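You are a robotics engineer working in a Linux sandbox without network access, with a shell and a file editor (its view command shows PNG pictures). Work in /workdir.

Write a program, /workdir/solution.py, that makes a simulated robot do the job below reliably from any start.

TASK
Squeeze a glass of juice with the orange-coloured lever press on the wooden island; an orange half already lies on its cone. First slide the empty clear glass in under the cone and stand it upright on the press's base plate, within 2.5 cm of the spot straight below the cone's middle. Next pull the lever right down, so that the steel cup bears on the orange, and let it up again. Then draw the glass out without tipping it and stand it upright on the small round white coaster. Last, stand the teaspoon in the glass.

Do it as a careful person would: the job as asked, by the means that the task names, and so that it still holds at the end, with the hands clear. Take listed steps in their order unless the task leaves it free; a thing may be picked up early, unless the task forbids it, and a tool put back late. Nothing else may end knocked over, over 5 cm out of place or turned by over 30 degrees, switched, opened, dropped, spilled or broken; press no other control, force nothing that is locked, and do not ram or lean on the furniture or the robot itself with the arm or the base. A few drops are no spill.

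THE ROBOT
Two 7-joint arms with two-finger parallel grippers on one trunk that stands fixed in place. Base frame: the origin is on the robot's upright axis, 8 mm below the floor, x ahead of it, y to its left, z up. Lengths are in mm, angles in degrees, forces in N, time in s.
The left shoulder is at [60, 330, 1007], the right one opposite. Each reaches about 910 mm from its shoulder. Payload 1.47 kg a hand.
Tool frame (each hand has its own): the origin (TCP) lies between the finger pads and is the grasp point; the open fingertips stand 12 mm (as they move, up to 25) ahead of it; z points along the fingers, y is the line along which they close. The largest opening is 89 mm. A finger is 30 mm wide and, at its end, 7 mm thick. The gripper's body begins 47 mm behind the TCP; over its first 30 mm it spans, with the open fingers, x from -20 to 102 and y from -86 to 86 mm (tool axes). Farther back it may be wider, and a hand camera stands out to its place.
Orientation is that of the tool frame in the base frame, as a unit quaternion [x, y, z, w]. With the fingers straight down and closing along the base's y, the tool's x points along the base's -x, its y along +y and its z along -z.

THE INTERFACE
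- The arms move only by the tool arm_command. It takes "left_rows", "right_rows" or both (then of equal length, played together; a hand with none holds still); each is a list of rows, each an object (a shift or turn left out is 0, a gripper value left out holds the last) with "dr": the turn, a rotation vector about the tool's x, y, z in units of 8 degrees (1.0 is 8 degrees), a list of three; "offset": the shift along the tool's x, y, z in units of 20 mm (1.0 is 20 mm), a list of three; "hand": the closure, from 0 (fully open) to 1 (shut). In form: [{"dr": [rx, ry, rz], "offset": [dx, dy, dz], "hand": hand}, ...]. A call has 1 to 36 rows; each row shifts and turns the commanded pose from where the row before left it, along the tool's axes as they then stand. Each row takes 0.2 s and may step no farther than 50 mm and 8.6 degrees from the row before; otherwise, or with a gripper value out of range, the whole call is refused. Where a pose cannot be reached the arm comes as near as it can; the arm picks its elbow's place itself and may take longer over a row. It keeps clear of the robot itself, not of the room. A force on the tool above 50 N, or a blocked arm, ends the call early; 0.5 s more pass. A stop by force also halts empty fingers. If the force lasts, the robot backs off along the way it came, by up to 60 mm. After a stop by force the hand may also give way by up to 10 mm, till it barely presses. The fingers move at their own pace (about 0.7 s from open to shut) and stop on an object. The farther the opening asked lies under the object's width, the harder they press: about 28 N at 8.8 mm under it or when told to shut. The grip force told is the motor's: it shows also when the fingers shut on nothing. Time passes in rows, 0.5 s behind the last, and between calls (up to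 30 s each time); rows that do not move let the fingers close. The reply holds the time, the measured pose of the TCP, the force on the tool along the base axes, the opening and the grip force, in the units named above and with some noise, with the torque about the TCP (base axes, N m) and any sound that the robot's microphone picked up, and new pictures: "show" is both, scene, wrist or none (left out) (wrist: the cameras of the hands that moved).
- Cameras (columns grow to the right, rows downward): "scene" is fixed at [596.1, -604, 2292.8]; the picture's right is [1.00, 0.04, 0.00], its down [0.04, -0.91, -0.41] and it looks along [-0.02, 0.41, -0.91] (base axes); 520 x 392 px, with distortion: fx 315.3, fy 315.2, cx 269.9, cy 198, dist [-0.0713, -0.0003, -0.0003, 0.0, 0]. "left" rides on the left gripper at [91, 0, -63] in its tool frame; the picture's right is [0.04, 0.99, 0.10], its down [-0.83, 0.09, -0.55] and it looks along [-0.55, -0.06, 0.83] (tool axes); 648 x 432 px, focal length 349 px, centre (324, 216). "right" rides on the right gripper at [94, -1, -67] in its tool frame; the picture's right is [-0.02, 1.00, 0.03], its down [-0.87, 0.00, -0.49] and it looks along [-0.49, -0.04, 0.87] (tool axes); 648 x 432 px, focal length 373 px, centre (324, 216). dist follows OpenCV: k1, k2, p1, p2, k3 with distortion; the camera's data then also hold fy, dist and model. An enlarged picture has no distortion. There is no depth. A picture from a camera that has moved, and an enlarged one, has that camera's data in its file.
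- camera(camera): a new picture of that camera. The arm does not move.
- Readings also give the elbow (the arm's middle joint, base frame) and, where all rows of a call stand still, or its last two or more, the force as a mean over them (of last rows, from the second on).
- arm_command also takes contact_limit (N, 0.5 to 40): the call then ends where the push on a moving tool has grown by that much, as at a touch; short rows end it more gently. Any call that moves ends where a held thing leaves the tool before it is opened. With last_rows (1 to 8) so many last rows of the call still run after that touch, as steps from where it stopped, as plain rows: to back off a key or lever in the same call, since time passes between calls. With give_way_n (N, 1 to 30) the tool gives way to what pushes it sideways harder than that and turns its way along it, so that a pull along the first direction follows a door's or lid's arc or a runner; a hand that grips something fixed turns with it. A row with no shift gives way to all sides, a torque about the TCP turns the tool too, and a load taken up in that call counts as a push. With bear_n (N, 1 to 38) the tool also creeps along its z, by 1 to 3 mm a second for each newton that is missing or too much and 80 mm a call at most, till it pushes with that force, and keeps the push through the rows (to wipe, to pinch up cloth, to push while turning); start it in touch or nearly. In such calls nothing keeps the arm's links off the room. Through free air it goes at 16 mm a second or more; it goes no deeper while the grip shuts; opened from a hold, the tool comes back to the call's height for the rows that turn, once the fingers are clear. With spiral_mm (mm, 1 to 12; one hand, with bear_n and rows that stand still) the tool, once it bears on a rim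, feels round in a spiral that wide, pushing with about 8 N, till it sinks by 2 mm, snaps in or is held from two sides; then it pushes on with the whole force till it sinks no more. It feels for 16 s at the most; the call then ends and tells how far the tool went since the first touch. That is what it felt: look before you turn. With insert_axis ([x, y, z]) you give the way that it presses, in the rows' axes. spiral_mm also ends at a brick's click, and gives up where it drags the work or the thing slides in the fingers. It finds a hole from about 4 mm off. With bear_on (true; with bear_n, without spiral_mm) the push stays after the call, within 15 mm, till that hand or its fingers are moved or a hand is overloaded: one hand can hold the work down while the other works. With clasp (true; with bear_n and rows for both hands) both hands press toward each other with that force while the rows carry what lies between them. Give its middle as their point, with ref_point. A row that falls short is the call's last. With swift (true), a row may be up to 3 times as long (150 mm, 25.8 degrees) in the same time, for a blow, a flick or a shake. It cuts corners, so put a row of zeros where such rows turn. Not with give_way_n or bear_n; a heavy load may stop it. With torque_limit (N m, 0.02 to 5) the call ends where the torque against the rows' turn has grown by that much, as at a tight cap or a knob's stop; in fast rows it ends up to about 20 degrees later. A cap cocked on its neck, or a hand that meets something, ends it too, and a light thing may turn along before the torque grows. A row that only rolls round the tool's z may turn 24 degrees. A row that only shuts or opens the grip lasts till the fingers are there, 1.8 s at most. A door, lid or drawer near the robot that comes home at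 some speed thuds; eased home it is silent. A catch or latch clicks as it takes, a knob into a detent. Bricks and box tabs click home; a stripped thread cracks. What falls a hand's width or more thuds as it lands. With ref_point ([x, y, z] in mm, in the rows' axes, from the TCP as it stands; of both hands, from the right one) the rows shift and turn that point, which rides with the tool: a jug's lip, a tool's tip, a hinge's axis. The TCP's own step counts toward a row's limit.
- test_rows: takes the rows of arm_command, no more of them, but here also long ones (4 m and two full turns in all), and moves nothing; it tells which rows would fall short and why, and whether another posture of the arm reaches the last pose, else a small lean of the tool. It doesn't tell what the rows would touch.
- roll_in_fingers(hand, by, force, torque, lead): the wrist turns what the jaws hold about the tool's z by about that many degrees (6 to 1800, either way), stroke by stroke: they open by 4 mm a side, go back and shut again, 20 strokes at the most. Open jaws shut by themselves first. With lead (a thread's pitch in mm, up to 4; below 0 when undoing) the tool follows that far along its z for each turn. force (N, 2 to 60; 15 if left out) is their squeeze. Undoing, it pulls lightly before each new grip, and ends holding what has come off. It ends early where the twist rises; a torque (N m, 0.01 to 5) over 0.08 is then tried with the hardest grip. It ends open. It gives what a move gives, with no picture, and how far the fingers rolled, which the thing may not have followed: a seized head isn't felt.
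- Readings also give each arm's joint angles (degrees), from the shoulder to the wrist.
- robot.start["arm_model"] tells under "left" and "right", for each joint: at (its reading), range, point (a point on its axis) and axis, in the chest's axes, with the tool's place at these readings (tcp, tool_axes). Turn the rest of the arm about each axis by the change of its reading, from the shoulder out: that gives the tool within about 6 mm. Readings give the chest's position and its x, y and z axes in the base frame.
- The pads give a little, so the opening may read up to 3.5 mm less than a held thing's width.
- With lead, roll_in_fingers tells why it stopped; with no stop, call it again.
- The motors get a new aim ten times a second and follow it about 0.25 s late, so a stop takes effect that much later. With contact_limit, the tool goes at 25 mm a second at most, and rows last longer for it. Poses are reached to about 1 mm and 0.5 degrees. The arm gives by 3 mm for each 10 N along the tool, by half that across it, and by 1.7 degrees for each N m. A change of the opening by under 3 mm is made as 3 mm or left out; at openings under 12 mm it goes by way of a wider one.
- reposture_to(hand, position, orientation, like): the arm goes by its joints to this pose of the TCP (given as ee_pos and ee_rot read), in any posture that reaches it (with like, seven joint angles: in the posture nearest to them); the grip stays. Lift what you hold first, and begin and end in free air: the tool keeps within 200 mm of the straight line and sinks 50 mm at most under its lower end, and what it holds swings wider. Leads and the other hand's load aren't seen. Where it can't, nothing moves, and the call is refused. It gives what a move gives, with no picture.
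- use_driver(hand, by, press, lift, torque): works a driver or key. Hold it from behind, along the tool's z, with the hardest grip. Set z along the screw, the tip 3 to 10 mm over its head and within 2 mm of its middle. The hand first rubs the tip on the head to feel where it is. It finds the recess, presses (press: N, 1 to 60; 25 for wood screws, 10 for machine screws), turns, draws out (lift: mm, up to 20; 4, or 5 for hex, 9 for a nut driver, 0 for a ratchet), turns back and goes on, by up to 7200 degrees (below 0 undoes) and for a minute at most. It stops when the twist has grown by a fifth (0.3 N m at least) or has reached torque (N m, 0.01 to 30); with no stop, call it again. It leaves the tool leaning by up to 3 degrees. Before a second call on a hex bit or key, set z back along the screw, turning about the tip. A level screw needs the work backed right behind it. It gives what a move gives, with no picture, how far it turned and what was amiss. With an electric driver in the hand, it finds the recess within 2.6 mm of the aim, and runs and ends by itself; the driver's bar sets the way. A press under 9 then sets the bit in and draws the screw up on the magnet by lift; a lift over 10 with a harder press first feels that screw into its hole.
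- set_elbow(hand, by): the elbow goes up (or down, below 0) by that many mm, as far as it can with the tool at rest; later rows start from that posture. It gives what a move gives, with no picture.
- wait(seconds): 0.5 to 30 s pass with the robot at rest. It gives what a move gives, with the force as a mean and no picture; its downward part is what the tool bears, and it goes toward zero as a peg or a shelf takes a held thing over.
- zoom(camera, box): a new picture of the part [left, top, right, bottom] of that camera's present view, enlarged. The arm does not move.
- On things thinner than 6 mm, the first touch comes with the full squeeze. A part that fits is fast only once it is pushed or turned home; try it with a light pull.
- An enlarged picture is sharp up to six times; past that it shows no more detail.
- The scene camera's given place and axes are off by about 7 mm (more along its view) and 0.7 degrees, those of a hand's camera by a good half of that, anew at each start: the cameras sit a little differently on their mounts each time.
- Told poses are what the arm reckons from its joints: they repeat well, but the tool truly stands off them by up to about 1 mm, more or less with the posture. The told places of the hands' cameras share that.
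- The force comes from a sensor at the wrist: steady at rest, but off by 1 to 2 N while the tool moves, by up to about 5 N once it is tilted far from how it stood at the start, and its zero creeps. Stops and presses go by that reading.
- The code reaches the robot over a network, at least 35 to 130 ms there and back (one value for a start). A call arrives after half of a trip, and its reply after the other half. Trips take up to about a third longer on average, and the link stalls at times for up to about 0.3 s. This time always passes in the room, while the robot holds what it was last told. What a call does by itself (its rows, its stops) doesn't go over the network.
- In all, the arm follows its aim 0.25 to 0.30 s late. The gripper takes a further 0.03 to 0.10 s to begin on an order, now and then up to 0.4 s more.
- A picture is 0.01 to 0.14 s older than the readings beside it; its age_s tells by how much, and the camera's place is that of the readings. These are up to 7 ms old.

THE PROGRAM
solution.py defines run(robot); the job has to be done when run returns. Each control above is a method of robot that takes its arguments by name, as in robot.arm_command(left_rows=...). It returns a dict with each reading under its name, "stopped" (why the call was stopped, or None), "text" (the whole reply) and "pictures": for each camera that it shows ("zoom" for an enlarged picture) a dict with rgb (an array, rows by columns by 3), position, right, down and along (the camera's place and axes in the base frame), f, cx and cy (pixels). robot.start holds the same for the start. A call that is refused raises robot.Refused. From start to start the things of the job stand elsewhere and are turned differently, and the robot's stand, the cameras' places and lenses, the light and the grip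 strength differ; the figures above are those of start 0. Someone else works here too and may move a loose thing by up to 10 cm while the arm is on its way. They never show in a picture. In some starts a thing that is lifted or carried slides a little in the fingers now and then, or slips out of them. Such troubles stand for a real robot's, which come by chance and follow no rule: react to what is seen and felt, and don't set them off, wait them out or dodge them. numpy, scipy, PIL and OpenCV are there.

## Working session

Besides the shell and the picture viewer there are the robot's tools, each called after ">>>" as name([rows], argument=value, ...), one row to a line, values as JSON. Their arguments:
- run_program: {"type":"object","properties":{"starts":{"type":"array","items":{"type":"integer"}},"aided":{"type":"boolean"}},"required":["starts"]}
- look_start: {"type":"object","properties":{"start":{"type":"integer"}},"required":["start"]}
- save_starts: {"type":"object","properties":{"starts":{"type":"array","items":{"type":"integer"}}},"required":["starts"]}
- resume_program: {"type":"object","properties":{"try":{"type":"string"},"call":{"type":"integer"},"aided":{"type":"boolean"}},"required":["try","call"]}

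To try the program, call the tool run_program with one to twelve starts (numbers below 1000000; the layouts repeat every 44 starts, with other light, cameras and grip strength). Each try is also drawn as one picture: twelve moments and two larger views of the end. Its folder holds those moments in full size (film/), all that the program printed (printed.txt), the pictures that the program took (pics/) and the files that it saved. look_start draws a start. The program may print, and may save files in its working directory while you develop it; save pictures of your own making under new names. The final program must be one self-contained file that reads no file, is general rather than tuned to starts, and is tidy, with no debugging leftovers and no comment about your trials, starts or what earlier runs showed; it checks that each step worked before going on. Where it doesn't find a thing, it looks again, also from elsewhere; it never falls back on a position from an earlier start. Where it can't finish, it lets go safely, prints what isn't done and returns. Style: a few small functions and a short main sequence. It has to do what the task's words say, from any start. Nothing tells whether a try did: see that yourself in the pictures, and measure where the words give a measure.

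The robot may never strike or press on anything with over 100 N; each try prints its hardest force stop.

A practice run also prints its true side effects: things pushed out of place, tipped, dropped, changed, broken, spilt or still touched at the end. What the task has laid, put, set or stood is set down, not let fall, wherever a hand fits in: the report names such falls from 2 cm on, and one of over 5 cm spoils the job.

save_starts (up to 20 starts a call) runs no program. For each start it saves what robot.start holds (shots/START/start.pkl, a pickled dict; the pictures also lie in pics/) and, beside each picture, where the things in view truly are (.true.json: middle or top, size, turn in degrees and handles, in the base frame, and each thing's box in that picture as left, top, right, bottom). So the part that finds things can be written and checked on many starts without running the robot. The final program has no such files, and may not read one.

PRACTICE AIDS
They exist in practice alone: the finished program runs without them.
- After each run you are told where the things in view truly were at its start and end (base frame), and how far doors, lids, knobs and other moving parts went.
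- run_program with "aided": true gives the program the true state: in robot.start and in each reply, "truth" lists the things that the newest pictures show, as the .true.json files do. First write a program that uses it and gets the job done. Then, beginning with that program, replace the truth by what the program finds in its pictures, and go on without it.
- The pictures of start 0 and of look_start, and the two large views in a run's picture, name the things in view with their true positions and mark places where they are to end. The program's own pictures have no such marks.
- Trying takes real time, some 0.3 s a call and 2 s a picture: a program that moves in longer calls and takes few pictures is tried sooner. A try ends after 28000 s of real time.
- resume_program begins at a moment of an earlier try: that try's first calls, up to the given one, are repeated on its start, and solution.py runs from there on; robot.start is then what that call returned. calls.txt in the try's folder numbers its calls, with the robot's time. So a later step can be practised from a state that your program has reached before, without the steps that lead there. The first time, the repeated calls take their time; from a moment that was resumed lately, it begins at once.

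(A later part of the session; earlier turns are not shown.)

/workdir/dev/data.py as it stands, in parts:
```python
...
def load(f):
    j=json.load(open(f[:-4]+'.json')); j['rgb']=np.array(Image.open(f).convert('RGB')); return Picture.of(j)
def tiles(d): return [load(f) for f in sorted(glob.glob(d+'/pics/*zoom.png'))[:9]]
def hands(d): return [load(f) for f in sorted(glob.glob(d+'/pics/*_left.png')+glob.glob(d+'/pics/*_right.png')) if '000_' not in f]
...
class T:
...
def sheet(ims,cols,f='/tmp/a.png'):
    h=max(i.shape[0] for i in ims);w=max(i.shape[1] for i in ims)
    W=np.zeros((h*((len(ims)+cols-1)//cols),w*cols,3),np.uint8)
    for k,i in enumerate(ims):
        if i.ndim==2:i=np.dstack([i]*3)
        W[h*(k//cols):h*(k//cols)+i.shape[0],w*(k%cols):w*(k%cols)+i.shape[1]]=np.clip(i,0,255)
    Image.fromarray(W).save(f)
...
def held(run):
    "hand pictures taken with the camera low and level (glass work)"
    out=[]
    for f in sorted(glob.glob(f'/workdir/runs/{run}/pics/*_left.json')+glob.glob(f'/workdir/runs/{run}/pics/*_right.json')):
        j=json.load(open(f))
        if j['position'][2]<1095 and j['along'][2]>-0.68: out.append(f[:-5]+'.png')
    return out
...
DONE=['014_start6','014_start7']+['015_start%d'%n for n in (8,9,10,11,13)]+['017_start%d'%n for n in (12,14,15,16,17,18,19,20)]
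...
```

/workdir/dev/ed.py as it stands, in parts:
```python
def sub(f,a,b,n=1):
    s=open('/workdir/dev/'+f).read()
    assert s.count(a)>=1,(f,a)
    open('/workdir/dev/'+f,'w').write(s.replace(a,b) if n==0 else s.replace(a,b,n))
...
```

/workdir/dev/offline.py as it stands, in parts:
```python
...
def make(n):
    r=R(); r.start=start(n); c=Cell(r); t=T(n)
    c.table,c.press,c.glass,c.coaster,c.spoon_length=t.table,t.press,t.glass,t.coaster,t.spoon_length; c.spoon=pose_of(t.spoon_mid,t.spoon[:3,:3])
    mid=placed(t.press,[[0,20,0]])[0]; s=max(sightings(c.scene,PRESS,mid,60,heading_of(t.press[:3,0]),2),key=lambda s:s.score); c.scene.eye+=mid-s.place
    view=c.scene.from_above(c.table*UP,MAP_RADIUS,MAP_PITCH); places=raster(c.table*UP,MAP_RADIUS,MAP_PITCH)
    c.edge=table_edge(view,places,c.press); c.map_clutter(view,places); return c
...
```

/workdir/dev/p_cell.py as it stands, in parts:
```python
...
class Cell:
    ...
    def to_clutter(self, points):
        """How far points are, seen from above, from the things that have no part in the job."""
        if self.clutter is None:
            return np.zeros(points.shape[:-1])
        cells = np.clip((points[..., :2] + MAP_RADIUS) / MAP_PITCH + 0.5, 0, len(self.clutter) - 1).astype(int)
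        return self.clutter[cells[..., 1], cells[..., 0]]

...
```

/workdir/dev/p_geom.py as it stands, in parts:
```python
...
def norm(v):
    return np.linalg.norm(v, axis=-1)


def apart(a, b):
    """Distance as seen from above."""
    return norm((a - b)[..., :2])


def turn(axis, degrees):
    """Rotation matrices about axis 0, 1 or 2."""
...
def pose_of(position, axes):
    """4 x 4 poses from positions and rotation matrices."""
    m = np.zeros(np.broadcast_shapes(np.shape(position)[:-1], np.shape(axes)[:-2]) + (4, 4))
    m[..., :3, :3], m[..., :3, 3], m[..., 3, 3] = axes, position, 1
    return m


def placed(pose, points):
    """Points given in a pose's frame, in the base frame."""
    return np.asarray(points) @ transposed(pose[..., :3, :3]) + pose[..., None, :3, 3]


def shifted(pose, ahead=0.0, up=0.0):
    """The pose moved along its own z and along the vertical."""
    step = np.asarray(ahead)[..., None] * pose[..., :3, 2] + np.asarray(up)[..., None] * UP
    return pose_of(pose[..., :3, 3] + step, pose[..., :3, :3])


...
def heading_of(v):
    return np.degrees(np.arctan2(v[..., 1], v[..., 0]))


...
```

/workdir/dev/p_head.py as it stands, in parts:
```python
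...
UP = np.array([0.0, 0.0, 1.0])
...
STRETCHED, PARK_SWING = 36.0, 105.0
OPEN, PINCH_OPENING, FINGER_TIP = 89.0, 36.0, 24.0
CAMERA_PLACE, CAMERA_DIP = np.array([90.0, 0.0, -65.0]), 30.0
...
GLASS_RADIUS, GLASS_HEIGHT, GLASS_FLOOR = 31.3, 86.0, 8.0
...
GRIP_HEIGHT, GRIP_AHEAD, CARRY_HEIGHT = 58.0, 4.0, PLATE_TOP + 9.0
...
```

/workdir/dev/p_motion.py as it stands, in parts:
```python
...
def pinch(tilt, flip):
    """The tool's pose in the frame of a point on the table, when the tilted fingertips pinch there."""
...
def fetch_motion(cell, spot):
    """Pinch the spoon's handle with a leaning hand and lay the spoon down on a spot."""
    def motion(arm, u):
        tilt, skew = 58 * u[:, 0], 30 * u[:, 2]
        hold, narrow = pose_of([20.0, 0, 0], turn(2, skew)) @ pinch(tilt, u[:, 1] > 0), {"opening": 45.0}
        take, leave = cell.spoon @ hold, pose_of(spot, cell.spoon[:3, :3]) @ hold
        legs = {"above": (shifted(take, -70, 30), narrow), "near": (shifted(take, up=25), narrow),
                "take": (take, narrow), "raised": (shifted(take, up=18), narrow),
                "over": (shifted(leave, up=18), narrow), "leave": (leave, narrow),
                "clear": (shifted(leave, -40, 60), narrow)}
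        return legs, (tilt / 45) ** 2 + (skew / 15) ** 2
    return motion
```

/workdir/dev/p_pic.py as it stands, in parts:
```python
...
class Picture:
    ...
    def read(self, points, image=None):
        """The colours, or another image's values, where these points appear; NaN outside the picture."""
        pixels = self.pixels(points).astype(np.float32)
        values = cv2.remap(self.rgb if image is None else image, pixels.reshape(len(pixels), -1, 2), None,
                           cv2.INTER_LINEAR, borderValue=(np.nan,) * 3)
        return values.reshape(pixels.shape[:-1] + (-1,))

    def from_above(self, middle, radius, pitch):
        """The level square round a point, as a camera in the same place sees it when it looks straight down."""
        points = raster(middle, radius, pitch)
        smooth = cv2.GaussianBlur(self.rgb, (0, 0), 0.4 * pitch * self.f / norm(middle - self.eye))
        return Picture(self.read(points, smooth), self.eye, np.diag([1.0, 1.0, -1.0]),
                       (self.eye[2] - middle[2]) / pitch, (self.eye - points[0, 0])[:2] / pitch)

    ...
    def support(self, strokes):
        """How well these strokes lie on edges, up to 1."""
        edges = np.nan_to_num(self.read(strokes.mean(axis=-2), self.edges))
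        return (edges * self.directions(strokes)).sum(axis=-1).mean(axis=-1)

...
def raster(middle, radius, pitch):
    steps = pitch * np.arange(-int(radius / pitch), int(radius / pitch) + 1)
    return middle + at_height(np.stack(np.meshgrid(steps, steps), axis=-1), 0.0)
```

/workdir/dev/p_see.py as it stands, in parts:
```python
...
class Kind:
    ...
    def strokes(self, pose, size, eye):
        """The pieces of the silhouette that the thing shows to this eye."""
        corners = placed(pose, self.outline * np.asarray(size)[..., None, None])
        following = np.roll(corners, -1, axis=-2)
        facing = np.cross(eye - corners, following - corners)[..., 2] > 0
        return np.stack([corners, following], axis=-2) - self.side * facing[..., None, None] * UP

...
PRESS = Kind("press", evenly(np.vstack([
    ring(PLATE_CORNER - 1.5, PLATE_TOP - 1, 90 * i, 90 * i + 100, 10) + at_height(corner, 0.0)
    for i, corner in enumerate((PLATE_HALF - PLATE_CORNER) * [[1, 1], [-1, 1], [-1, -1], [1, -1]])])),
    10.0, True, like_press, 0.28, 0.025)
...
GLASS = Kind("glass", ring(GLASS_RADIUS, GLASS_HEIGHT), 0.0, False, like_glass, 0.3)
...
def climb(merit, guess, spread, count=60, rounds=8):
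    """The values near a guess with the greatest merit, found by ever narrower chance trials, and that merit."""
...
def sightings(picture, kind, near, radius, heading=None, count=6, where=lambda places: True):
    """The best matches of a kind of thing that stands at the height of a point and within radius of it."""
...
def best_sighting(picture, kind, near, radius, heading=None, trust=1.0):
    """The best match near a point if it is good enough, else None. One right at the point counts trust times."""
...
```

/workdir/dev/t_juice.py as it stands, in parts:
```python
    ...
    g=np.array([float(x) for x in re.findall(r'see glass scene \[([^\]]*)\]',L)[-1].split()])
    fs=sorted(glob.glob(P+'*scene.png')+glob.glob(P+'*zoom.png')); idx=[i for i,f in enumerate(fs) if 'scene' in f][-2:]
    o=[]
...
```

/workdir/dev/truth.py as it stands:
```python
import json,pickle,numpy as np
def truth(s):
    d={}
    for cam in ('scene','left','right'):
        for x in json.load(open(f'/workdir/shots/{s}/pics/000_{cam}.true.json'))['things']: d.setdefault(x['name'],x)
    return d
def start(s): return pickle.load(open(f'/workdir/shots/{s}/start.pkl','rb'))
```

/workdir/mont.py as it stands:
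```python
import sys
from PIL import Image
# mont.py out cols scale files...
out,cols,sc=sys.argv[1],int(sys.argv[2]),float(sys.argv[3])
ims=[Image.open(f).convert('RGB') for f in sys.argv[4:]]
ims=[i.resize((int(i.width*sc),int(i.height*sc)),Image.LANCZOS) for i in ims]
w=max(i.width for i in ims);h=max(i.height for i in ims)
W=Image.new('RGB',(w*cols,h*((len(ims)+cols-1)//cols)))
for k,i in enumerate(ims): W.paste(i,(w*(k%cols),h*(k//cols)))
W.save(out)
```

View /tmp/a.png

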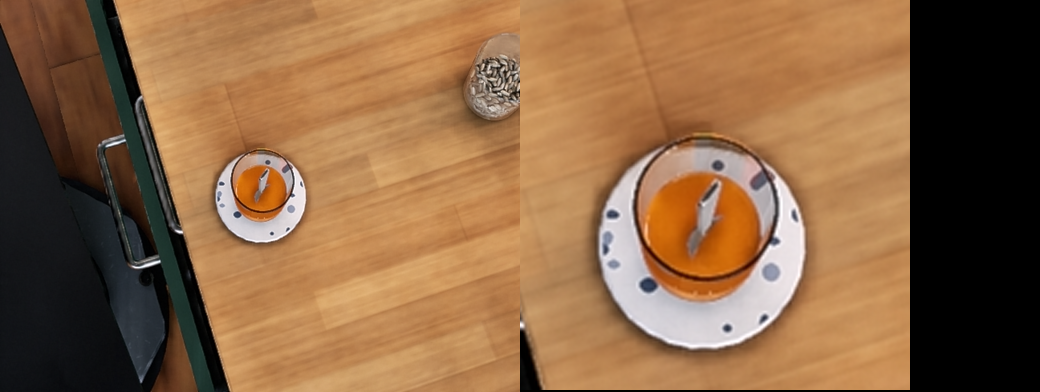

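```bash
cd /workdir && python3 summ.py 017; python3 summ.py 015; for s in 12 15 17; do echo == $s; grep -E "STEP put_glass|^   (grip|lifted|out|via|entry|over|down)" runs/017_start$s/log.txt | awk '/STEP put_glass/{p=1} p{print} /down/{p=0}' | cut -c1-100; done
```

```text
12 cone:r3.3 err8 off5/3/1 sc0.53 dw0.0 dn0.0 | lev:r5.3 85.4@38.2 | ster:r4.2 off4/3/0 sc0.33 dw0.4 dn15.1 | sp:r2.1 in[-2.1] sc0.53   
14 cone:r3.2 err2 off7/1/4 sc0.44 dw0.0 dn0.3 | lev:r4.6 85.1@37.8 | ster:r3.5 off2/0/3 sc0.37 dw0.0 dn0.1 | sp:r2.2 in[1.6] sc0.26 [('spoon', 52)] PM 
15 cone:r3.2 err10 off3/1/0 sc0.47 dw1.2 dn10.7 | lev:r6.0 85.0@39.0 | ster:r2.6 off4/4/1 sc0.40 dw0.0 dn1.2 | sp:r2.8 in[-3.0] sc0.79   
16 cone:r2.6 err8 off5/2/4 sc0.47 dw0.0 dn-0.6 | lev:l3.3 85.2@38.5 | ster:r2.1 off2/1/3 sc0.38 dw0.0 dn-0.2 | sp:r3.4 in[-1.7] sc0.87   
17 cone:l3.0 err7 off5/70/15/4/2 sc0.05 dw0.0 dn0.4 | lev:l2.4 84.8@38.4 | ster:r3.0 off2/1/1 sc0.49 dw0.6 dn6.6 | sp:r2.4 in[2.0] sc0.37 [('glass', 122)]  
18 cone:r3.6 err5 off12/1/5 sc0.49 dw0.0 dn1.0 | lev:l3.7 85.7@39.0 | ster:r3.6 off3/2/2 sc0.53 dw0.0 dn0.9 | sp:r2.8N in[] sc0.60 | sp:r1.7 in[0.9] sc0.78  PMPMPM 
19 cone:r2.7 err10 off1/99/1/2 sc0.42 dw0.0 dn0.2 | lev:r3.8 86.1@39.9 | ster:r2.2 off0/3/2 sc0.59 dw0.0 dn-1.0 | sp:r6.6N in[] sc0.25 | sp:r2.0 in[-1.5] sc0.21 [('glass', 98)]  
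20 cone:r2.7 err5 off6/3/0 sc0.37 dw0.0 dn0.3 | lev:l3.4 85.2@39.9 | ster:r3.5 off4/3/3 sc0.47 dw0.4 dn1.1 | sp:r4.1 in[-2.7] sc0.94   
8 cone:r3.1 err5 off4/2/1 sc0.52 dw0.0 dn1.0 | lev:l3.6 85.3@41.2 | ster:r2.6 off1/1/1 sc0.54 dw0.0 dn0.5 | sp:r1.7 in[-1.3] sc0.73   
9 cone:l3.7 err2 off8/1/3 sc0.54 dw0.0 dn-2.5 | lev:l2.3 85.3@39.3 | ster:r3.4 off3/6/0/3 sc0.27 dw0.0 dn2.6 | sp:r2.3 in[-2.4] sc0.74 | sp:r2.3 in[-3.2] sc0.72   T
10 cone:r2.8 err2 off5/1/1 sc0.50 dw0.0 dn-0.5 | lev:l3.1 85.0@39.2 | ster:r3.0 off0/1/2 sc0.59 dw0.0 dn0.6 | sp:r2.9 in[1.5] sc0.24   
11 cone:l2.8 err5 off3/0/2 sc0.54 dw0.6 dn1.7 | lev:l4.9 84.9@39.8 | ster:l3.1N off1/2/2 sc0.56 dw1.3 dn-0.6 | ster:r1.7 off5/2/4 sc0.49 dw0.0 dn2.1 | sp:r2.0 in[] sc0.75 | sp:r2.1 in[-2.7] sc0.74   T
12    T
13 cone:r3.0 err8 off6/2/2 sc0.51 dw0.0 dn0.1 | lev:l2.3 84.9@38.6 | ster:l2.9 off2/2/1 sc0.50 dw0.0 dn0.4 | sp:r2.2 in[-1.7] sc0.43   
== 12
STEP put_glass_under_cone 67.9
   grip 61.9 26.8 [0.1 0.3 1.3]
   lifted [ 323.9 -539.7  977.5] w 61.9 F [ 0.1  0.7 -0.7]
   out [ 323.9 -539.9  977.4] w 61.9 F [ 0.2  0.7 -0.6]
   via [ 471.6 -413.   977.8] w 61.9 F [-0.1  0.4 -0.2]
   entry [ 671.4 -334.9  981. ] w 61.9 F [-0.1  0.5 -0.3]
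   entry [ 671.2 -335.8  981. ] w 61.9 F [-0.3  0.5 -0.2]
   entry [ 671.2 -335.8  981. ] w 61.9 F [-0.2  0.5 -0.3]
   over [ 723.5 -275.5  976.5] w 61.9 F [-0.2  0.2 -0.4]
   down True 0.0 [0.  0.5 1.2]
STEP put_glass_on_coaster 227.1
   grip 61.9 26.7 [0.3 0.7 1.4]
   lifted [ 722.6 -267.1  978.6] w 61.9 F [ 0.2  0.5 -1. ]
   out [ 646.2 -243.5  981.9] w 61.9 F [ 0.4  0.5 -0.9]
   via [ 484.6 -449.5  977.4] w 62.3 F [0.6 0.4 0.5]
   entry [ 504.9 -707.   976.5] w 62.3 F [0.5 0.4 0.3]
   entry [ 504.8 -706.9  976.6] w 62.3 F [0.6 0.3 0.3]
   entry [ 504.8 -706.9  976.5] w 62.3 F [0.5 0.3 0.4]
   over [ 504.8 -707.   976.6] w 62.3 F [0.5 0.4 0.5]
   down True 15.1 [ 0.7 -0.1  0.4]
== 15
STEP put_glass_under_cone 63.3
   grip 64.8 28.2 [-0.9  0.8 -0.1]
   lifted [ 494.5 -667.6  990.1] w 64.8 F [-0.6  0.6 -2.1]
   out [ 494.7 -667.7  990.9] w 64.8 F [-0.7  1.  -2. ]
   via [ 560.6 -586.   989.7] w 64.8 F [-0.5  0.5 -1.8]
   entry [ 590.3 -607.1  994.4] w 64.8 F [-0.2  0.7 -1.5]
   entry [ 590.2 -607.2  994.5] w 64.8 F [ 0.   0.6 -1.5]
   entry [ 590.2 -607.3  994.4] w 64.8 F [-0.1  0.7 -1.5]
   over [ 642.8 -546.2  991.8] w 66.0 F [-0.6  0.   2.7]
   down True 10.7 [0.2 0.5 0.7]
STEP put_glass_on_coaster 207.8
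   grip 63.6 27.8 [-0.3  0.3  2.4]
   lifted [ 642.  -546.3  989.8] w 63.6 F [ 0.2  0.7 -2.3]
   out [ 574.4 -588.7  994.4] w 63.6 F [ 0.   0.8 -2. ]
   via [ 390.1 -712.2  991.6] w 63.6 F [ 0.1  0.8 -2.2]
   entry [ 212.2 -828.5  992.8] w 63.6 F [-0.3  0.7 -2.4]
   entry [ 212.5 -828.2  992.7] w 63.6 F [-0.4  0.6 -2.6]
   entry [ 212.5 -828.3  992.7] w 63.6 F [-0.3  0.8 -2.6]
   over [ 212.5 -828.2  992.7] w 63.6 F [-0.3  0.5 -2.5]
   down True 1.2 [-0.3  0.6 -0.6]
== 17
STEP put_glass_under_cone 84.0
   grip 64.4 25.5 [ 1.1  1.6 -2. ]
   lifted [529.7 -81.7 991.1] w 64.4 F [ 1.4  1.8 -3.7]
   out [529.7 -81.6 991.2] w 64.4 F [ 1.5  1.7 -3.7]
   via [579.1  71.9 991.1] w 64.4 F [ 1.2  0.2 -3.9]
   entry [609.  229.1 995.1] w 64.4 F [ 1.9 -0.8 -4. ]
   entry [609.1 229.3 995.6] w 64.4 F [ 1.9 -0.8 -3.8]
   entry [609.1 229.3 995.6] w 64.4 F [ 2.  -0.8 -3.9]
   over [652.4 296.9 991.3] w 64.4 F [ 2.  -0.6 -3.7]
   down True 0.4 [ 2.6 -0.8 -2.4]
STEP put_glass_on_coaster 243.4
   grip 64.7 26.0 [-0.9 -1.  -0.5]
   lifted [657.5 299.3 995.7] w 64.7 F [-0.6 -0.6 -2.8]
   out [633.7 223.  999.5] w 64.7 F [-0.7 -0.6 -2.8]
   via [591.8 -53.9 993.5] w 64.1 F [-0.4 -0.8 -2.7]
   entry [ 639.  -323.8  992.9] w 64.1 F [-0.1 -0.7 -2.9]
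   entry [ 638.9 -323.4  993. ] w 64.1 F [-0.1 -0.8 -3. ]
   entry [ 638.9 -323.4  993. ] w 64.1 F [-0.2 -0.8 -2.8]
   over [ 638.9 -323.4  993. ] w 64.1 F [-0.2 -0.7 -2.9]
   down True 6.6 [-0.1 -0.3 -1.3]
```

```bash
cd /workdir && cat > /tmp/t.py <<'E'
exec(open('/workdir/dev/data.py').read())
ims=[]
for r,k in (('017_start12',1),('017_start15',0),('017_start17',1)):
    fs=held(r); print(r,[f.split('/')[-1] for f in fs])
E
python3 /tmp/t.py; sed -n 1,3p runs/017_start12/calls.txt | cut -c1-200; cat runs/017_start12/pics/$(ls runs/017_start12/pics | grep right.json | tail -1)
```

```text
017_start12 ['066_right.png', '071_right.png', '084_right.png', '190_right.png', '194_right.png', '206_right.png', '233_right.png', '240_right.png']
017_start15 ['061_right.png', '066_right.png', '077_right.png', '185_right.png', '189_right.png', '201_right.png']
017_start17 ['069_left.png', '072_left.png', '075_left.png', '080_left.png', '091_left.png', '192_right.png', '196_right.png', '208_right.png', '234_right.png', '241_right.png']
1 2.3 s zoom
2 2.5 s zoom
3 2.8 s zoom
{"position": [495.3, -516.4, 1008.9], "right": [1.0, 0.0051, 0.0069], "down": [-0.0082, 0.3759, 0.9266], "along": [0.0021, -0.9266, 0.3759], "f": 416.0, "cx": 324.0, "cy": 216.0, "age_s": 0.072}
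```

```bash
cd /workdir && python3 mont.py /tmp/a.png 3 0.7 runs/017_start12/pics/194_right.png runs/017_start15/pics/066_right.png runs/017_start17/pics/196_right.png runs/017_start12/pics/206_right.png runs/017_start15/pics/077_right.png runs/017_start17/pics/208_right.png
```

```text
(no output)
```

View /tmp/a.png

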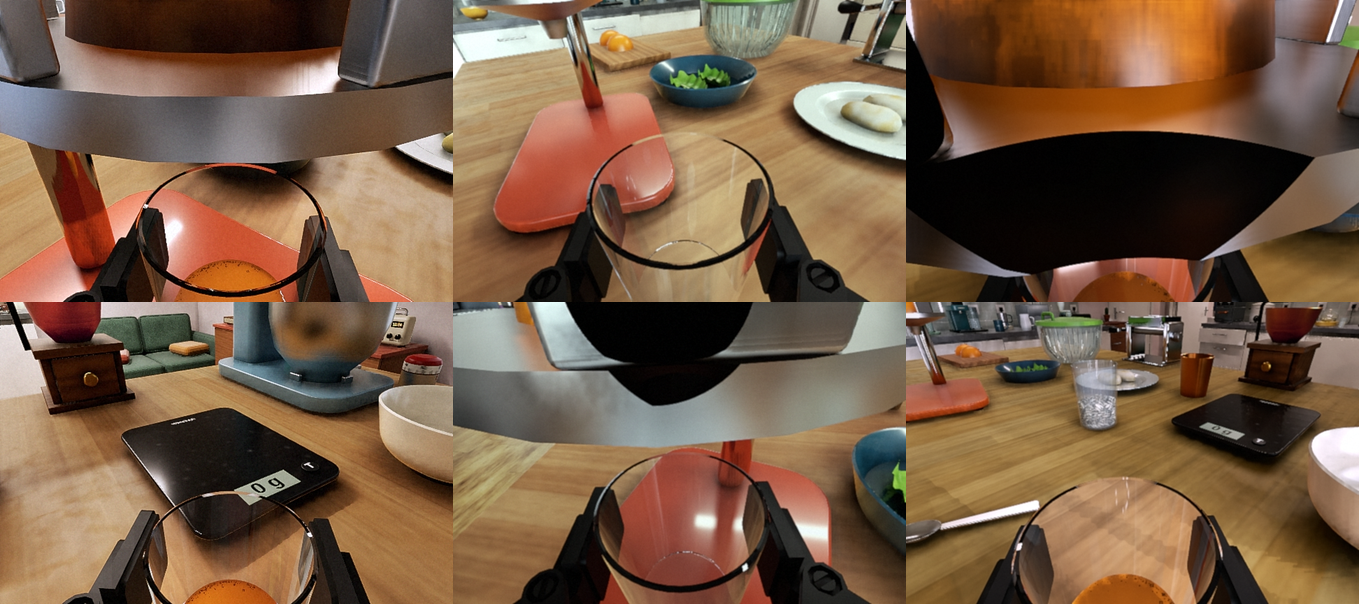

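```bash
cd /workdir && export OMP_NUM_THREADS=1 && cat > dev/t_rim.py <<'E'
exec(open('/workdir/dev/data.py').read())
def vec(s): return np.array([float(x) for x in s.split()])
def cases():
  for r in DONE:
    n=int(r.split('start')[1]); S=start(n); L=open(f'/workdir/runs/{r}/log.txt').read(); t=T(n)
    err={a:vec(v) for a,v in re.findall(r'^camera (\w+) \[([^\]]*)\]',L,flags=re.M)}
    mount={}
    for a in ('left','right'):
        p=load(f'/workdir/runs/{r}/pics/000_{a}.png'); tool=pose_of(S[a+'_ee_pos'],Rotation.from_quat(S[a+'_ee_rot']).as_matrix()); mount[a]=np.linalg.inv(pose_of(p.eye,p.axes))@tool
    ev=[(k,vec(v),float(w)) for k,v,w in re.findall(r'(lifted|over) \[([^\]]*)\] w ([\d.]+)',L) if float(w)>50]
    dn=[float(x) for x in re.findall(r'down \w+ ([-\d.]+)',L)]; table=float(re.findall(r'^table ([\d.]+)',L,flags=re.M)[0])
    for f in held(r):
        a='left' if 'left' in f else 'right'; p=load(f); tool=pose_of(p.eye,p.axes)@mount[a]; p.eye=p.eye+tool[:3,:3]@err[a]
        m=[(i,e) for i,e in enumerate(ev) if norm(e[1]-tool[:3,3])<1.0]
        if not m: continue
        i,(k,_,w)=m[0]; yield r,k,p,tool,ev[i-i%2][2],(0 if k=='lifted' else dn[i//2]),t
def held_rim(picture,tool,width):
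    size=width/(2*GLASS_RADIUS)*0.99
    foot=shifted(tool,GRIP_AHEAD)[:3,3]-GRIP_HEIGHT*UP
    axes=turn(2,heading_of(tool[:3,2]))
    view=picture.from_above(foot+GLASS_HEIGHT*UP,70,0.9)
    def fit(shifts): return view.support(GLASS.strokes(pose_of(foot+shifts@axes.T,axes),size,view.eye))
    g=np.mgrid[-14:20:1.0,-2:3:2,-28:8:1.0].reshape(3,-1).T
    return climb(fit,g[np.argmax(fit(g))],1.0),view
if __name__=='__main__':
  ims=[]
  for r,k,p,tool,w,dn,t in cases():
    t0=time.time();(s,sc),view=held_rim(p,tool,w)
    print(r[9:],k[:4],'w',w,t.gsize,'dn',dn,'->',s,'%.2f'%sc,'%.2f'%(time.time()-t0)); ims.append(np.nan_to_num(view.rgb))
  sheet(ims,10)
E
python3 dev/t_rim.py
```

```text
6 lift w 61.6 [64.0, 63.0, 85.0] dn 0 -> [0.2 0.6 0.2] 0.42 0.12
6 over w 61.6 [64.0, 63.0, 85.0] dn 2.0 -> [ 2.  -0.2 -1.4] 0.25 0.10
6 lift w 61.9 [64.0, 63.0, 85.0] dn 0 -> [ 1.8 -0.3 -0.6] 0.37 0.09
6 over w 61.9 [64.0, 63.0, 85.0] dn 0.4 -> [ 2.   0.1 -0.1] 0.43 0.09
7 lift w 65.2 [68.0, 66.0, 90.0] dn 0 -> [-2.3  0.1  2.7] 0.49 0.09
7 over w 65.2 [68.0, 66.0, 90.0] dn 0.6 -> [ 0.2  0.2 -0.1] 0.49 0.09
7 over w 65.5 [68.0, 66.0, 90.0] dn -0.3 -> [0.7 0.3 3. ] 0.56 0.09
8 lift w 62.4 [65.0, 63.0, 86.0] dn 0 -> [ 1.5 -0.6  0.7] 0.36 0.09
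8 over w 62.4 [65.0, 63.0, 86.0] dn 1.0 -> [  4.4   4.5 -29.7] 0.16 0.09
8 lift w 62.9 [65.0, 63.0, 86.0] dn 0 -> [ 12.9   2.3 -25.5] 0.21 0.10
8 over w 62.9 [65.0, 63.0, 86.0] dn 0.5 -> [ 1.6 -0.4  0.6] 0.30 0.10
9 lift w 65.3 [68.0, 66.0, 90.0] dn 0 -> [4.5 0.3 1.8] 0.58 0.09
9 over w 65.3 [68.0, 66.0, 90.0] dn -2.5 -> [  9.5  -3.  -10.3] 0.31 0.09
9 lift w 64.3 [68.0, 66.0, 90.0] dn 0 -> [ 13.7  -3.1 -28.2] 0.29 0.09
9 over w 64.3 [68.0, 66.0, 90.0] dn 2.6 -> [-2.3  0.7 -0.8] 0.46 0.09
10 lift w 62.7 [66.0, 64.0, 87.0] dn 0 -> [-1.  -0.2  1.5] 0.45 0.09
10 over w 62.7 [66.0, 64.0, 87.0] dn -0.5 -> [-2.1 -0.2  4.1] 0.49 0.09
10 lift w 63.2 [66.0, 64.0, 87.0] dn 0 -> [ 0.1 -0.1 -0.7] 0.47 0.09
10 over w 63.2 [66.0, 64.0, 87.0] dn 0.6 -> [-0.2 -0.3 -0.3] 0.57 0.09
11 over w 62.7 [65.0, 63.0, 86.0] dn 1.7 -> [-2.3  0.  -0.4] 0.59 0.09
11 lift w 62.4 [65.0, 63.0, 86.0] dn 0 -> [0.8 0.1 2.3] 0.63 0.09
11 over w 62.4 [65.0, 63.0, 86.0] dn -0.6 -> [-1.1  0.1  3.2] 0.54 0.09
11 lift w 63.2 [65.0, 63.0, 86.0] dn 0 -> [ 6.   0.6 -2.3] 0.60 0.09
11 over w 63.2 [65.0, 63.0, 86.0] dn 2.1 -> [ 6.6 -0.2 -3.2] 0.49 0.09
13 lift w 61.6 [64.0, 62.0, 84.0] dn 0 -> [-1.4 -0.9  1.2] 0.32 0.10
13 over w 61.6 [64.0, 62.0, 84.0] dn 0.1 -> [ -8.3  -1.7 -29.5] 0.11 0.09
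13 lift w 60.8 [64.0, 62.0, 84.0] dn 0 -> [0.8 0.3 1.8] 0.23 0.10
13 over w 60.8 [64.0, 62.0, 84.0] dn 0.4 -> [ 1.2 -0.9  2.4] 0.39 0.09
12 lift w 61.9 [64.0, 62.0, 85.0] dn 0 -> [ 4.7  0.3 -0.4] 0.51 0.09
12 over w 61.9 [64.0, 62.0, 85.0] dn 0.0 -> [2.8 0.3 2.3] 0.45 0.09
12 lift w 61.9 [64.0, 62.0, 85.0] dn 0 -> [ 3.9  0.4 -1. ] 0.43 0.10
12 over w 61.9 [64.0, 62.0, 85.0] dn 15.1 -> [  3.7  -0.  -13.1] 0.23 0.09
14 lift w 65.5 [68.0, 66.0, 90.0] dn 0 -> [ 3.1 -1.   0.1] 0.45 0.10
14 over w 65.5 [68.0, 66.0, 90.0] dn 0.3 -> [ 12.5  -2.7 -21.5] 0.26 0.09
14 lift w 64.4 [68.0, 66.0, 90.0] dn 0 -> [ 3.9 -0.1  1.4] 0.28 0.10
14 over w 64.4 [68.0, 66.0, 90.0] dn 0.1 -> [2.3 0.1 4.2] 0.51 0.09
15 lift w 64.8 [67.0, 65.0, 89.0] dn 0 -> [ 0.2 -0.1  0.8] 0.56 0.10
15 over w 64.8 [67.0, 65.0, 89.0] dn 10.7 -> [-0.2 -0.3 -9.2] 0.41 0.09
15 lift w 63.6 [67.0, 65.0, 89.0] dn 0 -> [-1.  -0.4  3.7] 0.45 0.10
15 over w 63.6 [67.0, 65.0, 89.0] dn 1.2 -> [ 0.2 -0.3  1.1] 0.47 0.09
16 lift w 61.5 [65.0, 63.0, 86.0] dn 0 -> [-1.3  0.7  4.6] 0.48 0.17
16 over w 61.5 [65.0, 63.0, 86.0] dn -0.6 -> [ 13.7  -0.6 -33.3] 0.38 0.11
16 lift w 62.9 [65.0, 63.0, 86.0] dn 0 -> [ 14.4   1.6 -30.9] 0.38 0.10
16 over w 62.9 [65.0, 63.0, 86.0] dn -0.2 -> [ 1.9  0.3 -0.5] 0.56 0.10
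17 lift w 64.4 [66.0, 65.0, 88.0] dn 0 -> [ 2.8 -0.1  0.1] 0.41 0.10
17 over w 64.4 [66.0, 65.0, 88.0] dn 0.4 -> [ 3.2  0.9 -0.8] 0.28 0.10
17 lift w 64.7 [66.0, 65.0, 88.0] dn 0 -> [20.4  1.4  6. ] 0.12 0.10
17 over w 64.7 [66.0, 65.0, 88.0] dn 6.6 -> [ 22.5  -0.1 -21. ] 0.32 0.10
18 lift w 60.7 [63.0, 62.0, 84.0] dn 0 -> [4.2 0.1 0.8] 0.49 0.10
18 over w 60.7 [63.0, 62.0, 84.0] dn 1.0 -> [ 7.1  0.9 -8.6] 0.35 0.09
18 lift w 61.7 [63.0, 62.0, 84.0] dn 0 -> [ 13.5  -1.7 -30.2] 0.24 0.10
18 over w 61.7 [63.0, 62.0, 84.0] dn 0.9 -> [ 2.3  0.1 -4.3] 0.41 0.10
19 lift w 60.5 [63.0, 62.0, 84.0] dn 0 -> [0.3 0.6 2.8] 0.46 0.09
19 over w 60.5 [63.0, 62.0, 84.0] dn 0.2 -> [0.  0.4 3.1] 0.41 0.09
19 lift w 61.6 [63.0, 62.0, 84.0] dn 0 -> [-0.8  0.7  0.5] 0.47 0.09
19 over w 61.6 [63.0, 62.0, 84.0] dn -1.0 -> [-0.5  1.4 -0.3] 0.47 0.13
20 lift w 63.6 [66.0, 64.0, 87.0] dn 0 -> [ 0.9 -0.4  2.5] 0.57 0.10
20 over w 63.6 [66.0, 64.0, 87.0] dn 0.3 -> [2.2 0.3 0.4] 0.33 0.11
20 lift w 63.6 [66.0, 64.0, 87.0] dn 0 -> [ 10.8   3.9 -19.8] 0.33 0.11
20 over w 63.6 [66.0, 64.0, 87.0] dn 1.1 -> [-0.  -0.1 -0.6] 0.48 0.11
```

```bash
cd /workdir && export OMP_NUM_THREADS=1 && cat > /tmp/t.py <<'E'
exec(open('/workdir/dev/data.py').read())
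note=lambda *a:0
for r in DONE:
    n=int(r.split('start')[1]); t=T(n); L=open(f'/workdir/runs/{r}/log.txt').read(); P=f'/workdir/runs/{r}/pics/'
    steps=re.findall(r'^STEP (\w+)',L,flags=re.M); k=steps.index('squeeze')
    fs=sorted(glob.glob(P+'*scene.png')+glob.glob(P+'*zoom.png')); i=[i for i,f in enumerate(fs) if 'scene' in f][k+1]
    p=load(fs[i+1]); mid=placed(t.press,[[0,20,0]])[0]; s=best_sighting(p,PRESS,mid,60,heading_of(t.press[:3,0])); p.eye+=mid-s.place
    spot=t.press[:3,3]+18*UP
    print(r,[('%.0f'%apart(s.place,spot),'%.2f'%s.score) for s in sorted(sightings(p,GLASS,spot,135),key=lambda s:-s.score)[:3]])
E
python3 /tmp/t.py & python3 dev/offline.py 27 29; wait
```

```text
014_start6 [('24', '0.09'), ('36', '0.02'), ('62', '0.00')]
014_start7 [('110', '0.02'), ('58', '0.00'), ('45', '0.00')]
015_start8 [('26', '0.04'), ('84', '0.00'), ('25', '0.00')]
015_start9 [('13', '0.03'), ('43', '0.00'), ('105', '0.00')]
015_start10 [('26', '0.05'), ('120', '0.01'), ('32', '0.00')]
015_start11 [('17', '0.06'), ('4', '0.00'), ('108', '0.00')]
015_start13 [('30', '0.05'), ('31', '0.01'), ('26', '0.01')]
017_start12 [('32', '0.03'), ('86', '0.02'), ('116', '0.00')]
017_start14 [('7', '0.22'), ('112', '0.00'), ('85', '0.00')]
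017_start15 [('58', '0.00'), ('141', '0.00'), ('91', '0.00')]
017_start16 [('76', '0.00'), ('109', '0.00'), ('115', '0.00')]
017_start17 [('26', '0.07'), ('37', '0.00'), ('104', '0.00')]
017_start18 [('99', '0.00'), ('96', '0.00'), ('95', '0.00')]
017_start19 [('6', '0.18'), ('91', '0.00'), ('76', '0.00')]
017_start20 [('22', '0.06'), ('117', '0.00'), ('32', '0.00')]
27: touch right 1.7; view left 0.9; glass left 2.9; lever left 3.1 400 [-0.66, -0.11, 0.72, -0.28, -0.44, 0.14]; NOPLAN glass; glass left 3.4; glass right 2.5; NOPLAN spoon; NOPLAN fetch; NOPLAN fetch; NOPLAN fetch; NOPLAN fetch; NOPLAN fetch; FAIL!! 12s
29: touch right 1.3; view right 0.9; glass right 2.9; lever left 2.7 400 [-0.6, -0.54, 0.65, 0.04, -0.4, -0.2]; glass right 2.7; NOPLAN spoon; NOPLAN fetch; NOPLAN fetch; NOPLAN fetch; NOPLAN fetch; NOPLAN fetch; FAIL!! 11s
```

```bash
cd /workdir && export OMP_NUM_THREADS=1 && cat > /tmp/t.py <<'E'
__name__='x'
exec(open('/workdir/dev/offline.py').read())
ims=[]
for n in range(32):
    t=T(n); sh=[np.array([60,330*s,1007.]) for s in (1,-1)]; d=min(apart(t.spoon_mid,s) for s in sh); s=min(sh,key=lambda s:apart(t.spoon_mid,s))
    if d>620:
        near=sorted((int(apart(np.array(v.get('centre',v.get('top'))),t.spoon_mid)),k,v['size']) for k,v in t.t.items() if k!='teaspoon' and ('centre' in v or 'top' in v))[:2]
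        print(n,'dist %.0f'%d,'handle rel heading %.0f'%((heading_of(t.spoon[:3,0])-heading_of(t.spoon_mid-s)+180)%360-180),near)
for n in (27,29):
    c=make(n); t=T(n)
    v=c.scene.from_above(t.spoon_mid,330,1.0); im=np.nan_to_num(v.rgb); pl=raster(t.spoon_mid,330,1.0); d=c.to_clutter(pl); im[(d>0)&(d<6)]=[0,255,255]; ims.append(im[::-1])
sheet(ims,2)
E
python3 /tmp/t.py
```

```text
Traceback (most recent call last):
  File "/tmp/t.py", line 2, in <module>
    exec(open('/workdir/dev/offline.py').read())
    ~~~~^^^^^^^^^^^^^^^^^^^^^^^^^^^^^^^^^^^^^^^^
  File "<string>", line 1, in <module>
  File "<string>", line 6, in <module>
  File "lib", line 437, in <module>
AttributeError: 'NoneType' object has no attribute '__dict__'. Did you mean: '__dir__'?
```

View /tmp/a.png

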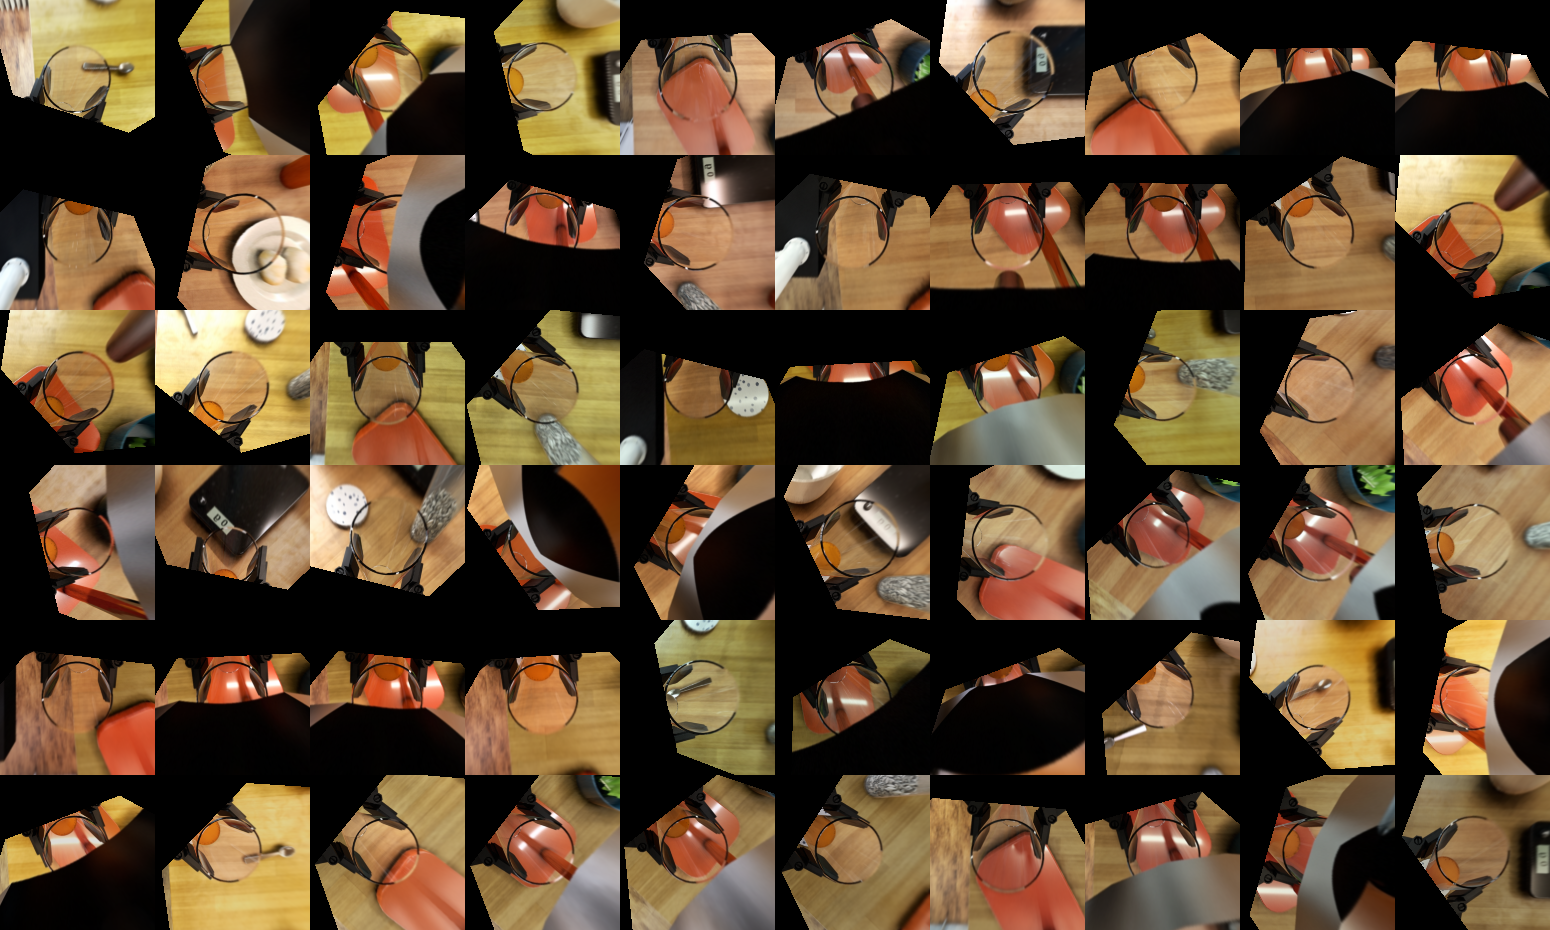

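```bash
cd /workdir && export OMP_NUM_THREADS=1 && sed -i '1d' /tmp/t.py && python3 /tmp/t.py && python3 mont.py /tmp/b.png 1 0.8 /tmp/a.png
```

```text
Traceback (most recent call last):
  File "/tmp/t.py", line 6, in <module>
    near=sorted((int(apart(np.array(v.get('centre',v.get('top'))),t.spoon_mid)),k,v['size']) for k,v in t.t.items() if k!='teaspoon' and ('centre' in v or 'top' in v))[:2]
         ~~~~~~^^^^^^^^^^^^^^^^^^^^^^^^^^^^^^^^^^^^^^^^^^^^^^^^^^^^^^^^^^^^^^^^^^^^^^^^^^^^^^^^^^^^^^^^^^^^^^^^^^^^^^^^^^^^^^^^^^^^^^^^^^^^^^^^^^^^^^^^^^^^^^^^^^^^^^^^
  File "/tmp/t.py", line 6, in <genexpr>
    near=sorted((int(apart(np.array(v.get('centre',v.get('top'))),t.spoon_mid)),k,v['size']) for k,v in t.t.items() if k!='teaspoon' and ('centre' in v or 'top' in v))[:2]
                                                                                  ~^^^^^^^^
KeyError: 'size'
```

```bash
cd /workdir && export OMP_NUM_THREADS=1 && sed -i "s/v\['size'\]/v.get('size')/" /tmp/t.py && python3 /tmp/t.py && python3 mont.py /tmp/b.png 1 0.8 /tmp/a.png
```

```text
2 dist 668 handle rel heading 95 [(153, 'coaster', [98.0, 98.0, 6.0]), (273, 'juice glass', [67.0, 66.0, 89.0])]
3 dist 661 handle rel heading 27 [(232, 'coaster', [101.0, 101.0, 6.0]), (365, 'juice glass', [68.0, 66.0, 90.0])]
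6 dist 685 handle rel heading 161 [(178, 'juice glass', [64.0, 63.0, 85.0]), (213, 'coaster', [102.0, 102.0, 6.0])]
18 dist 720 handle rel heading 162 [(110, 'juice glass', [63.0, 62.0, 84.0]), (194, 'coaster', [100.0, 100.0, 6.0])]
19 dist 639 handle rel heading -37 [(257, 'coaster', [104.0, 104.0, 6.0]), (413, 'juice glass', [63.0, 62.0, 84.0])]
26 dist 646 handle rel heading 127 [(140, 'juice glass', [66.0, 64.0, 87.0]), (272, 'coaster', [102.0, 102.0, 6.0])]
27 dist 837 handle rel heading -61 [(130, 'juice glass', [63.0, 62.0, 84.0]), (153, 'coaster', [103.0, 103.0, 6.0])]
29 dist 782 handle rel heading -76 [(203, 'juice glass', [64.0, 63.0, 85.0]), (208, 'coaster', [97.0, 97.0, 6.0])]
```

View /tmp/b.png

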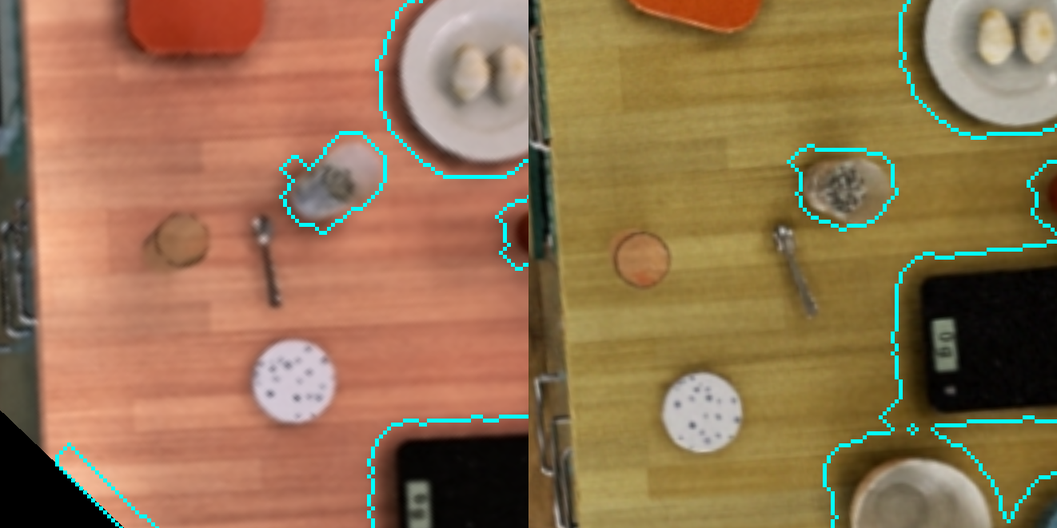

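```bash
cd /workdir && export OMP_NUM_THREADS=1 && cat dev/ed.py && cp -r dev /tmp/dev_bak_017 && cat > /tmp/e.py <<'E'
exec(open('dev/ed.py').read())
sub('motion','''tilt, skew = 58 * u[:, 0], 30 * u[:, 2]
        hold, narrow = pose_of([20.0, 0, 0], turn(2, skew)) @ pinch(tilt, u[:, 1] > 0), {"opening": 45.0}''','''tilt, skew = 58 * u[:, 0], 62 * u[:, 2]
        hold, narrow = pose_of([20.0, 0, 0], turn(2, skew)) @ pinch(tilt, u[:, 1] > 0), {"opening": FETCH_OPENING}''')
sub('motion','''"""Pinch the spoon's handle with a leaning hand and lay the spoon down on a spot."""''','''"""Pinch the spoon's handle with a leaning hand, whose pads turn it into line, and lay it down on a spot."""''')
sub('head','OPEN, PINCH_OPENING, FINGER_TIP = 89.0, 36.0, 24.0','OPEN, FETCH_OPENING, PINCH_OPENING, FINGER_TIP = 89.0, 60.0, 36.0, 24.0')
E
python3 /tmp/e.py; python3 dev/offline.py 27 29 18 & python3 dev/offline.py 29 27 19; wait
```

```text
def sub(f,a,b,n=1):
    s=open('/workdir/dev/'+f).read()
    assert s.count(a)>=1,(f,a)
    open('/workdir/dev/'+f,'w').write(s.replace(a,b) if n==0 else s.replace(a,b,n))
def cut(f,a,b,new):
    s=open('/workdir/dev/'+f).read(); i=s.index(a); j=len(s) if b is None else s.index(b,i+1)
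    open('/workdir/dev/'+f,'w').write(s[:i]+new+s[j:])
29: touch right 1.3; view right 0.9; glass right 2.7; lever left 3.6 400 [-0.84, 0.26, 0.53, -0.05, 0.14, 0.06]; glass right 2.7; NOPLAN spoon; NOPLAN fetch; NOPLAN fetch; NOPLAN fetch; NOPLAN fetch; NOPLAN fetch; FAIL!! 11s
27: touch right 1.7; view left 0.9; glass left 2.9; lever left 3.1 400 [-0.66, -0.11, 0.72, -0.28, -0.44, 0.14]; NOPLAN glass; glass left 3.4; glass right 2.5; NOPLAN spoon; NOPLAN fetch; NOPLAN fetch; NOPLAN fetch; NOPLAN fetch; NOPLAN fetch; FAIL!! 12s
29: touch right 1.3; view right 0.9; glass right 2.9; lever left 2.7 400 [-0.6, -0.54, 0.65, 0.04, -0.4, -0.2]; glass right 2.7; NOPLAN spoon; NOPLAN fetch; NOPLAN fetch; NOPLAN fetch; NOPLAN fetch; NOPLAN fetch; FAIL!! 10s
27: touch right 1.7; view left 1.0; glass left 3.1; lever left 3.5 400 [-0.6, -0.24, 0.55, -0.12, -0.38, -0.01]; NOPLAN glass; glass left 3.1; glass right 2.9; NOPLAN spoon; NOPLAN fetch; NOPLAN fetch; NOPLAN fetch; NOPLAN fetch; NOPLAN fetch; FAIL!! 12s
19: touch right 1.2; view right 0.6; glass right 2.7; lever right 6.2 400 [-0.46, -0.31, 0.53, 0.13, -0.53, 0.45]; glass right 2.3; NOPLAN spoon; fetch right 6.2; spoon right 2.3; 10s
18: touch right 0.8; view left 0.8; glass right 2.8; lever left 4.7 400 [-0.62, 0.19, 0.06, -0.26, 0.3, -0.73]; glass right 2.8; NOPLAN spoon; fetch right 3.4; spoon right 2.1; 11sTraceback (most recent call last):
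  File "/tmp/e.py", line 2, in <module>
    sub('motion','''tilt, skew = 58 * u[:, 0], 30 * u[:, 2]
    ~~~^^^^^^^^^^^^^^^^^^^^^^^^^^^^^^^^^^^^^^^^^^^^^^^^^^^^
            hold, narrow = pose_of([20.0, 0, 0], turn(2, skew)) @ pinch(tilt, u[:, 1] > 0), {"opening": 45.0}''','''tilt, skew = 58 * u[:, 0], 62 * u[:, 2]
            ^^^^^^^^^^^^^^^^^^^^^^^^^^^^^^^^^^^^^^^^^^^^^^^^^^^^^^^^^^^^^^^^^^^^^^^^^^^^^^^^^^^^^^^^^^^^^^^^^^^^^^^^^^^^^^^^^^^^^^^^^^^^^^^^^^^^^^^^^^^^^^^
            hold, narrow = pose_of([20.0, 0, 0], turn(2, skew)) @ pinch(tilt, u[:, 1] > 0), {"opening": FETCH_OPENING}''')
            ^^^^^^^^^^^^^^^^^^^^^^^^^^^^^^^^^^^^^^^^^^^^^^^^^^^^^^^^^^^^^^^^^^^^^^^^^^^^^^^^^^^^^^^^^^^^^^^^^^^^^^^^^^^^^^
  File "<string>", line 2, in sub
FileNotFoundError: [Errno 2] No such file or directory: '/workdir/dev/motion'
```

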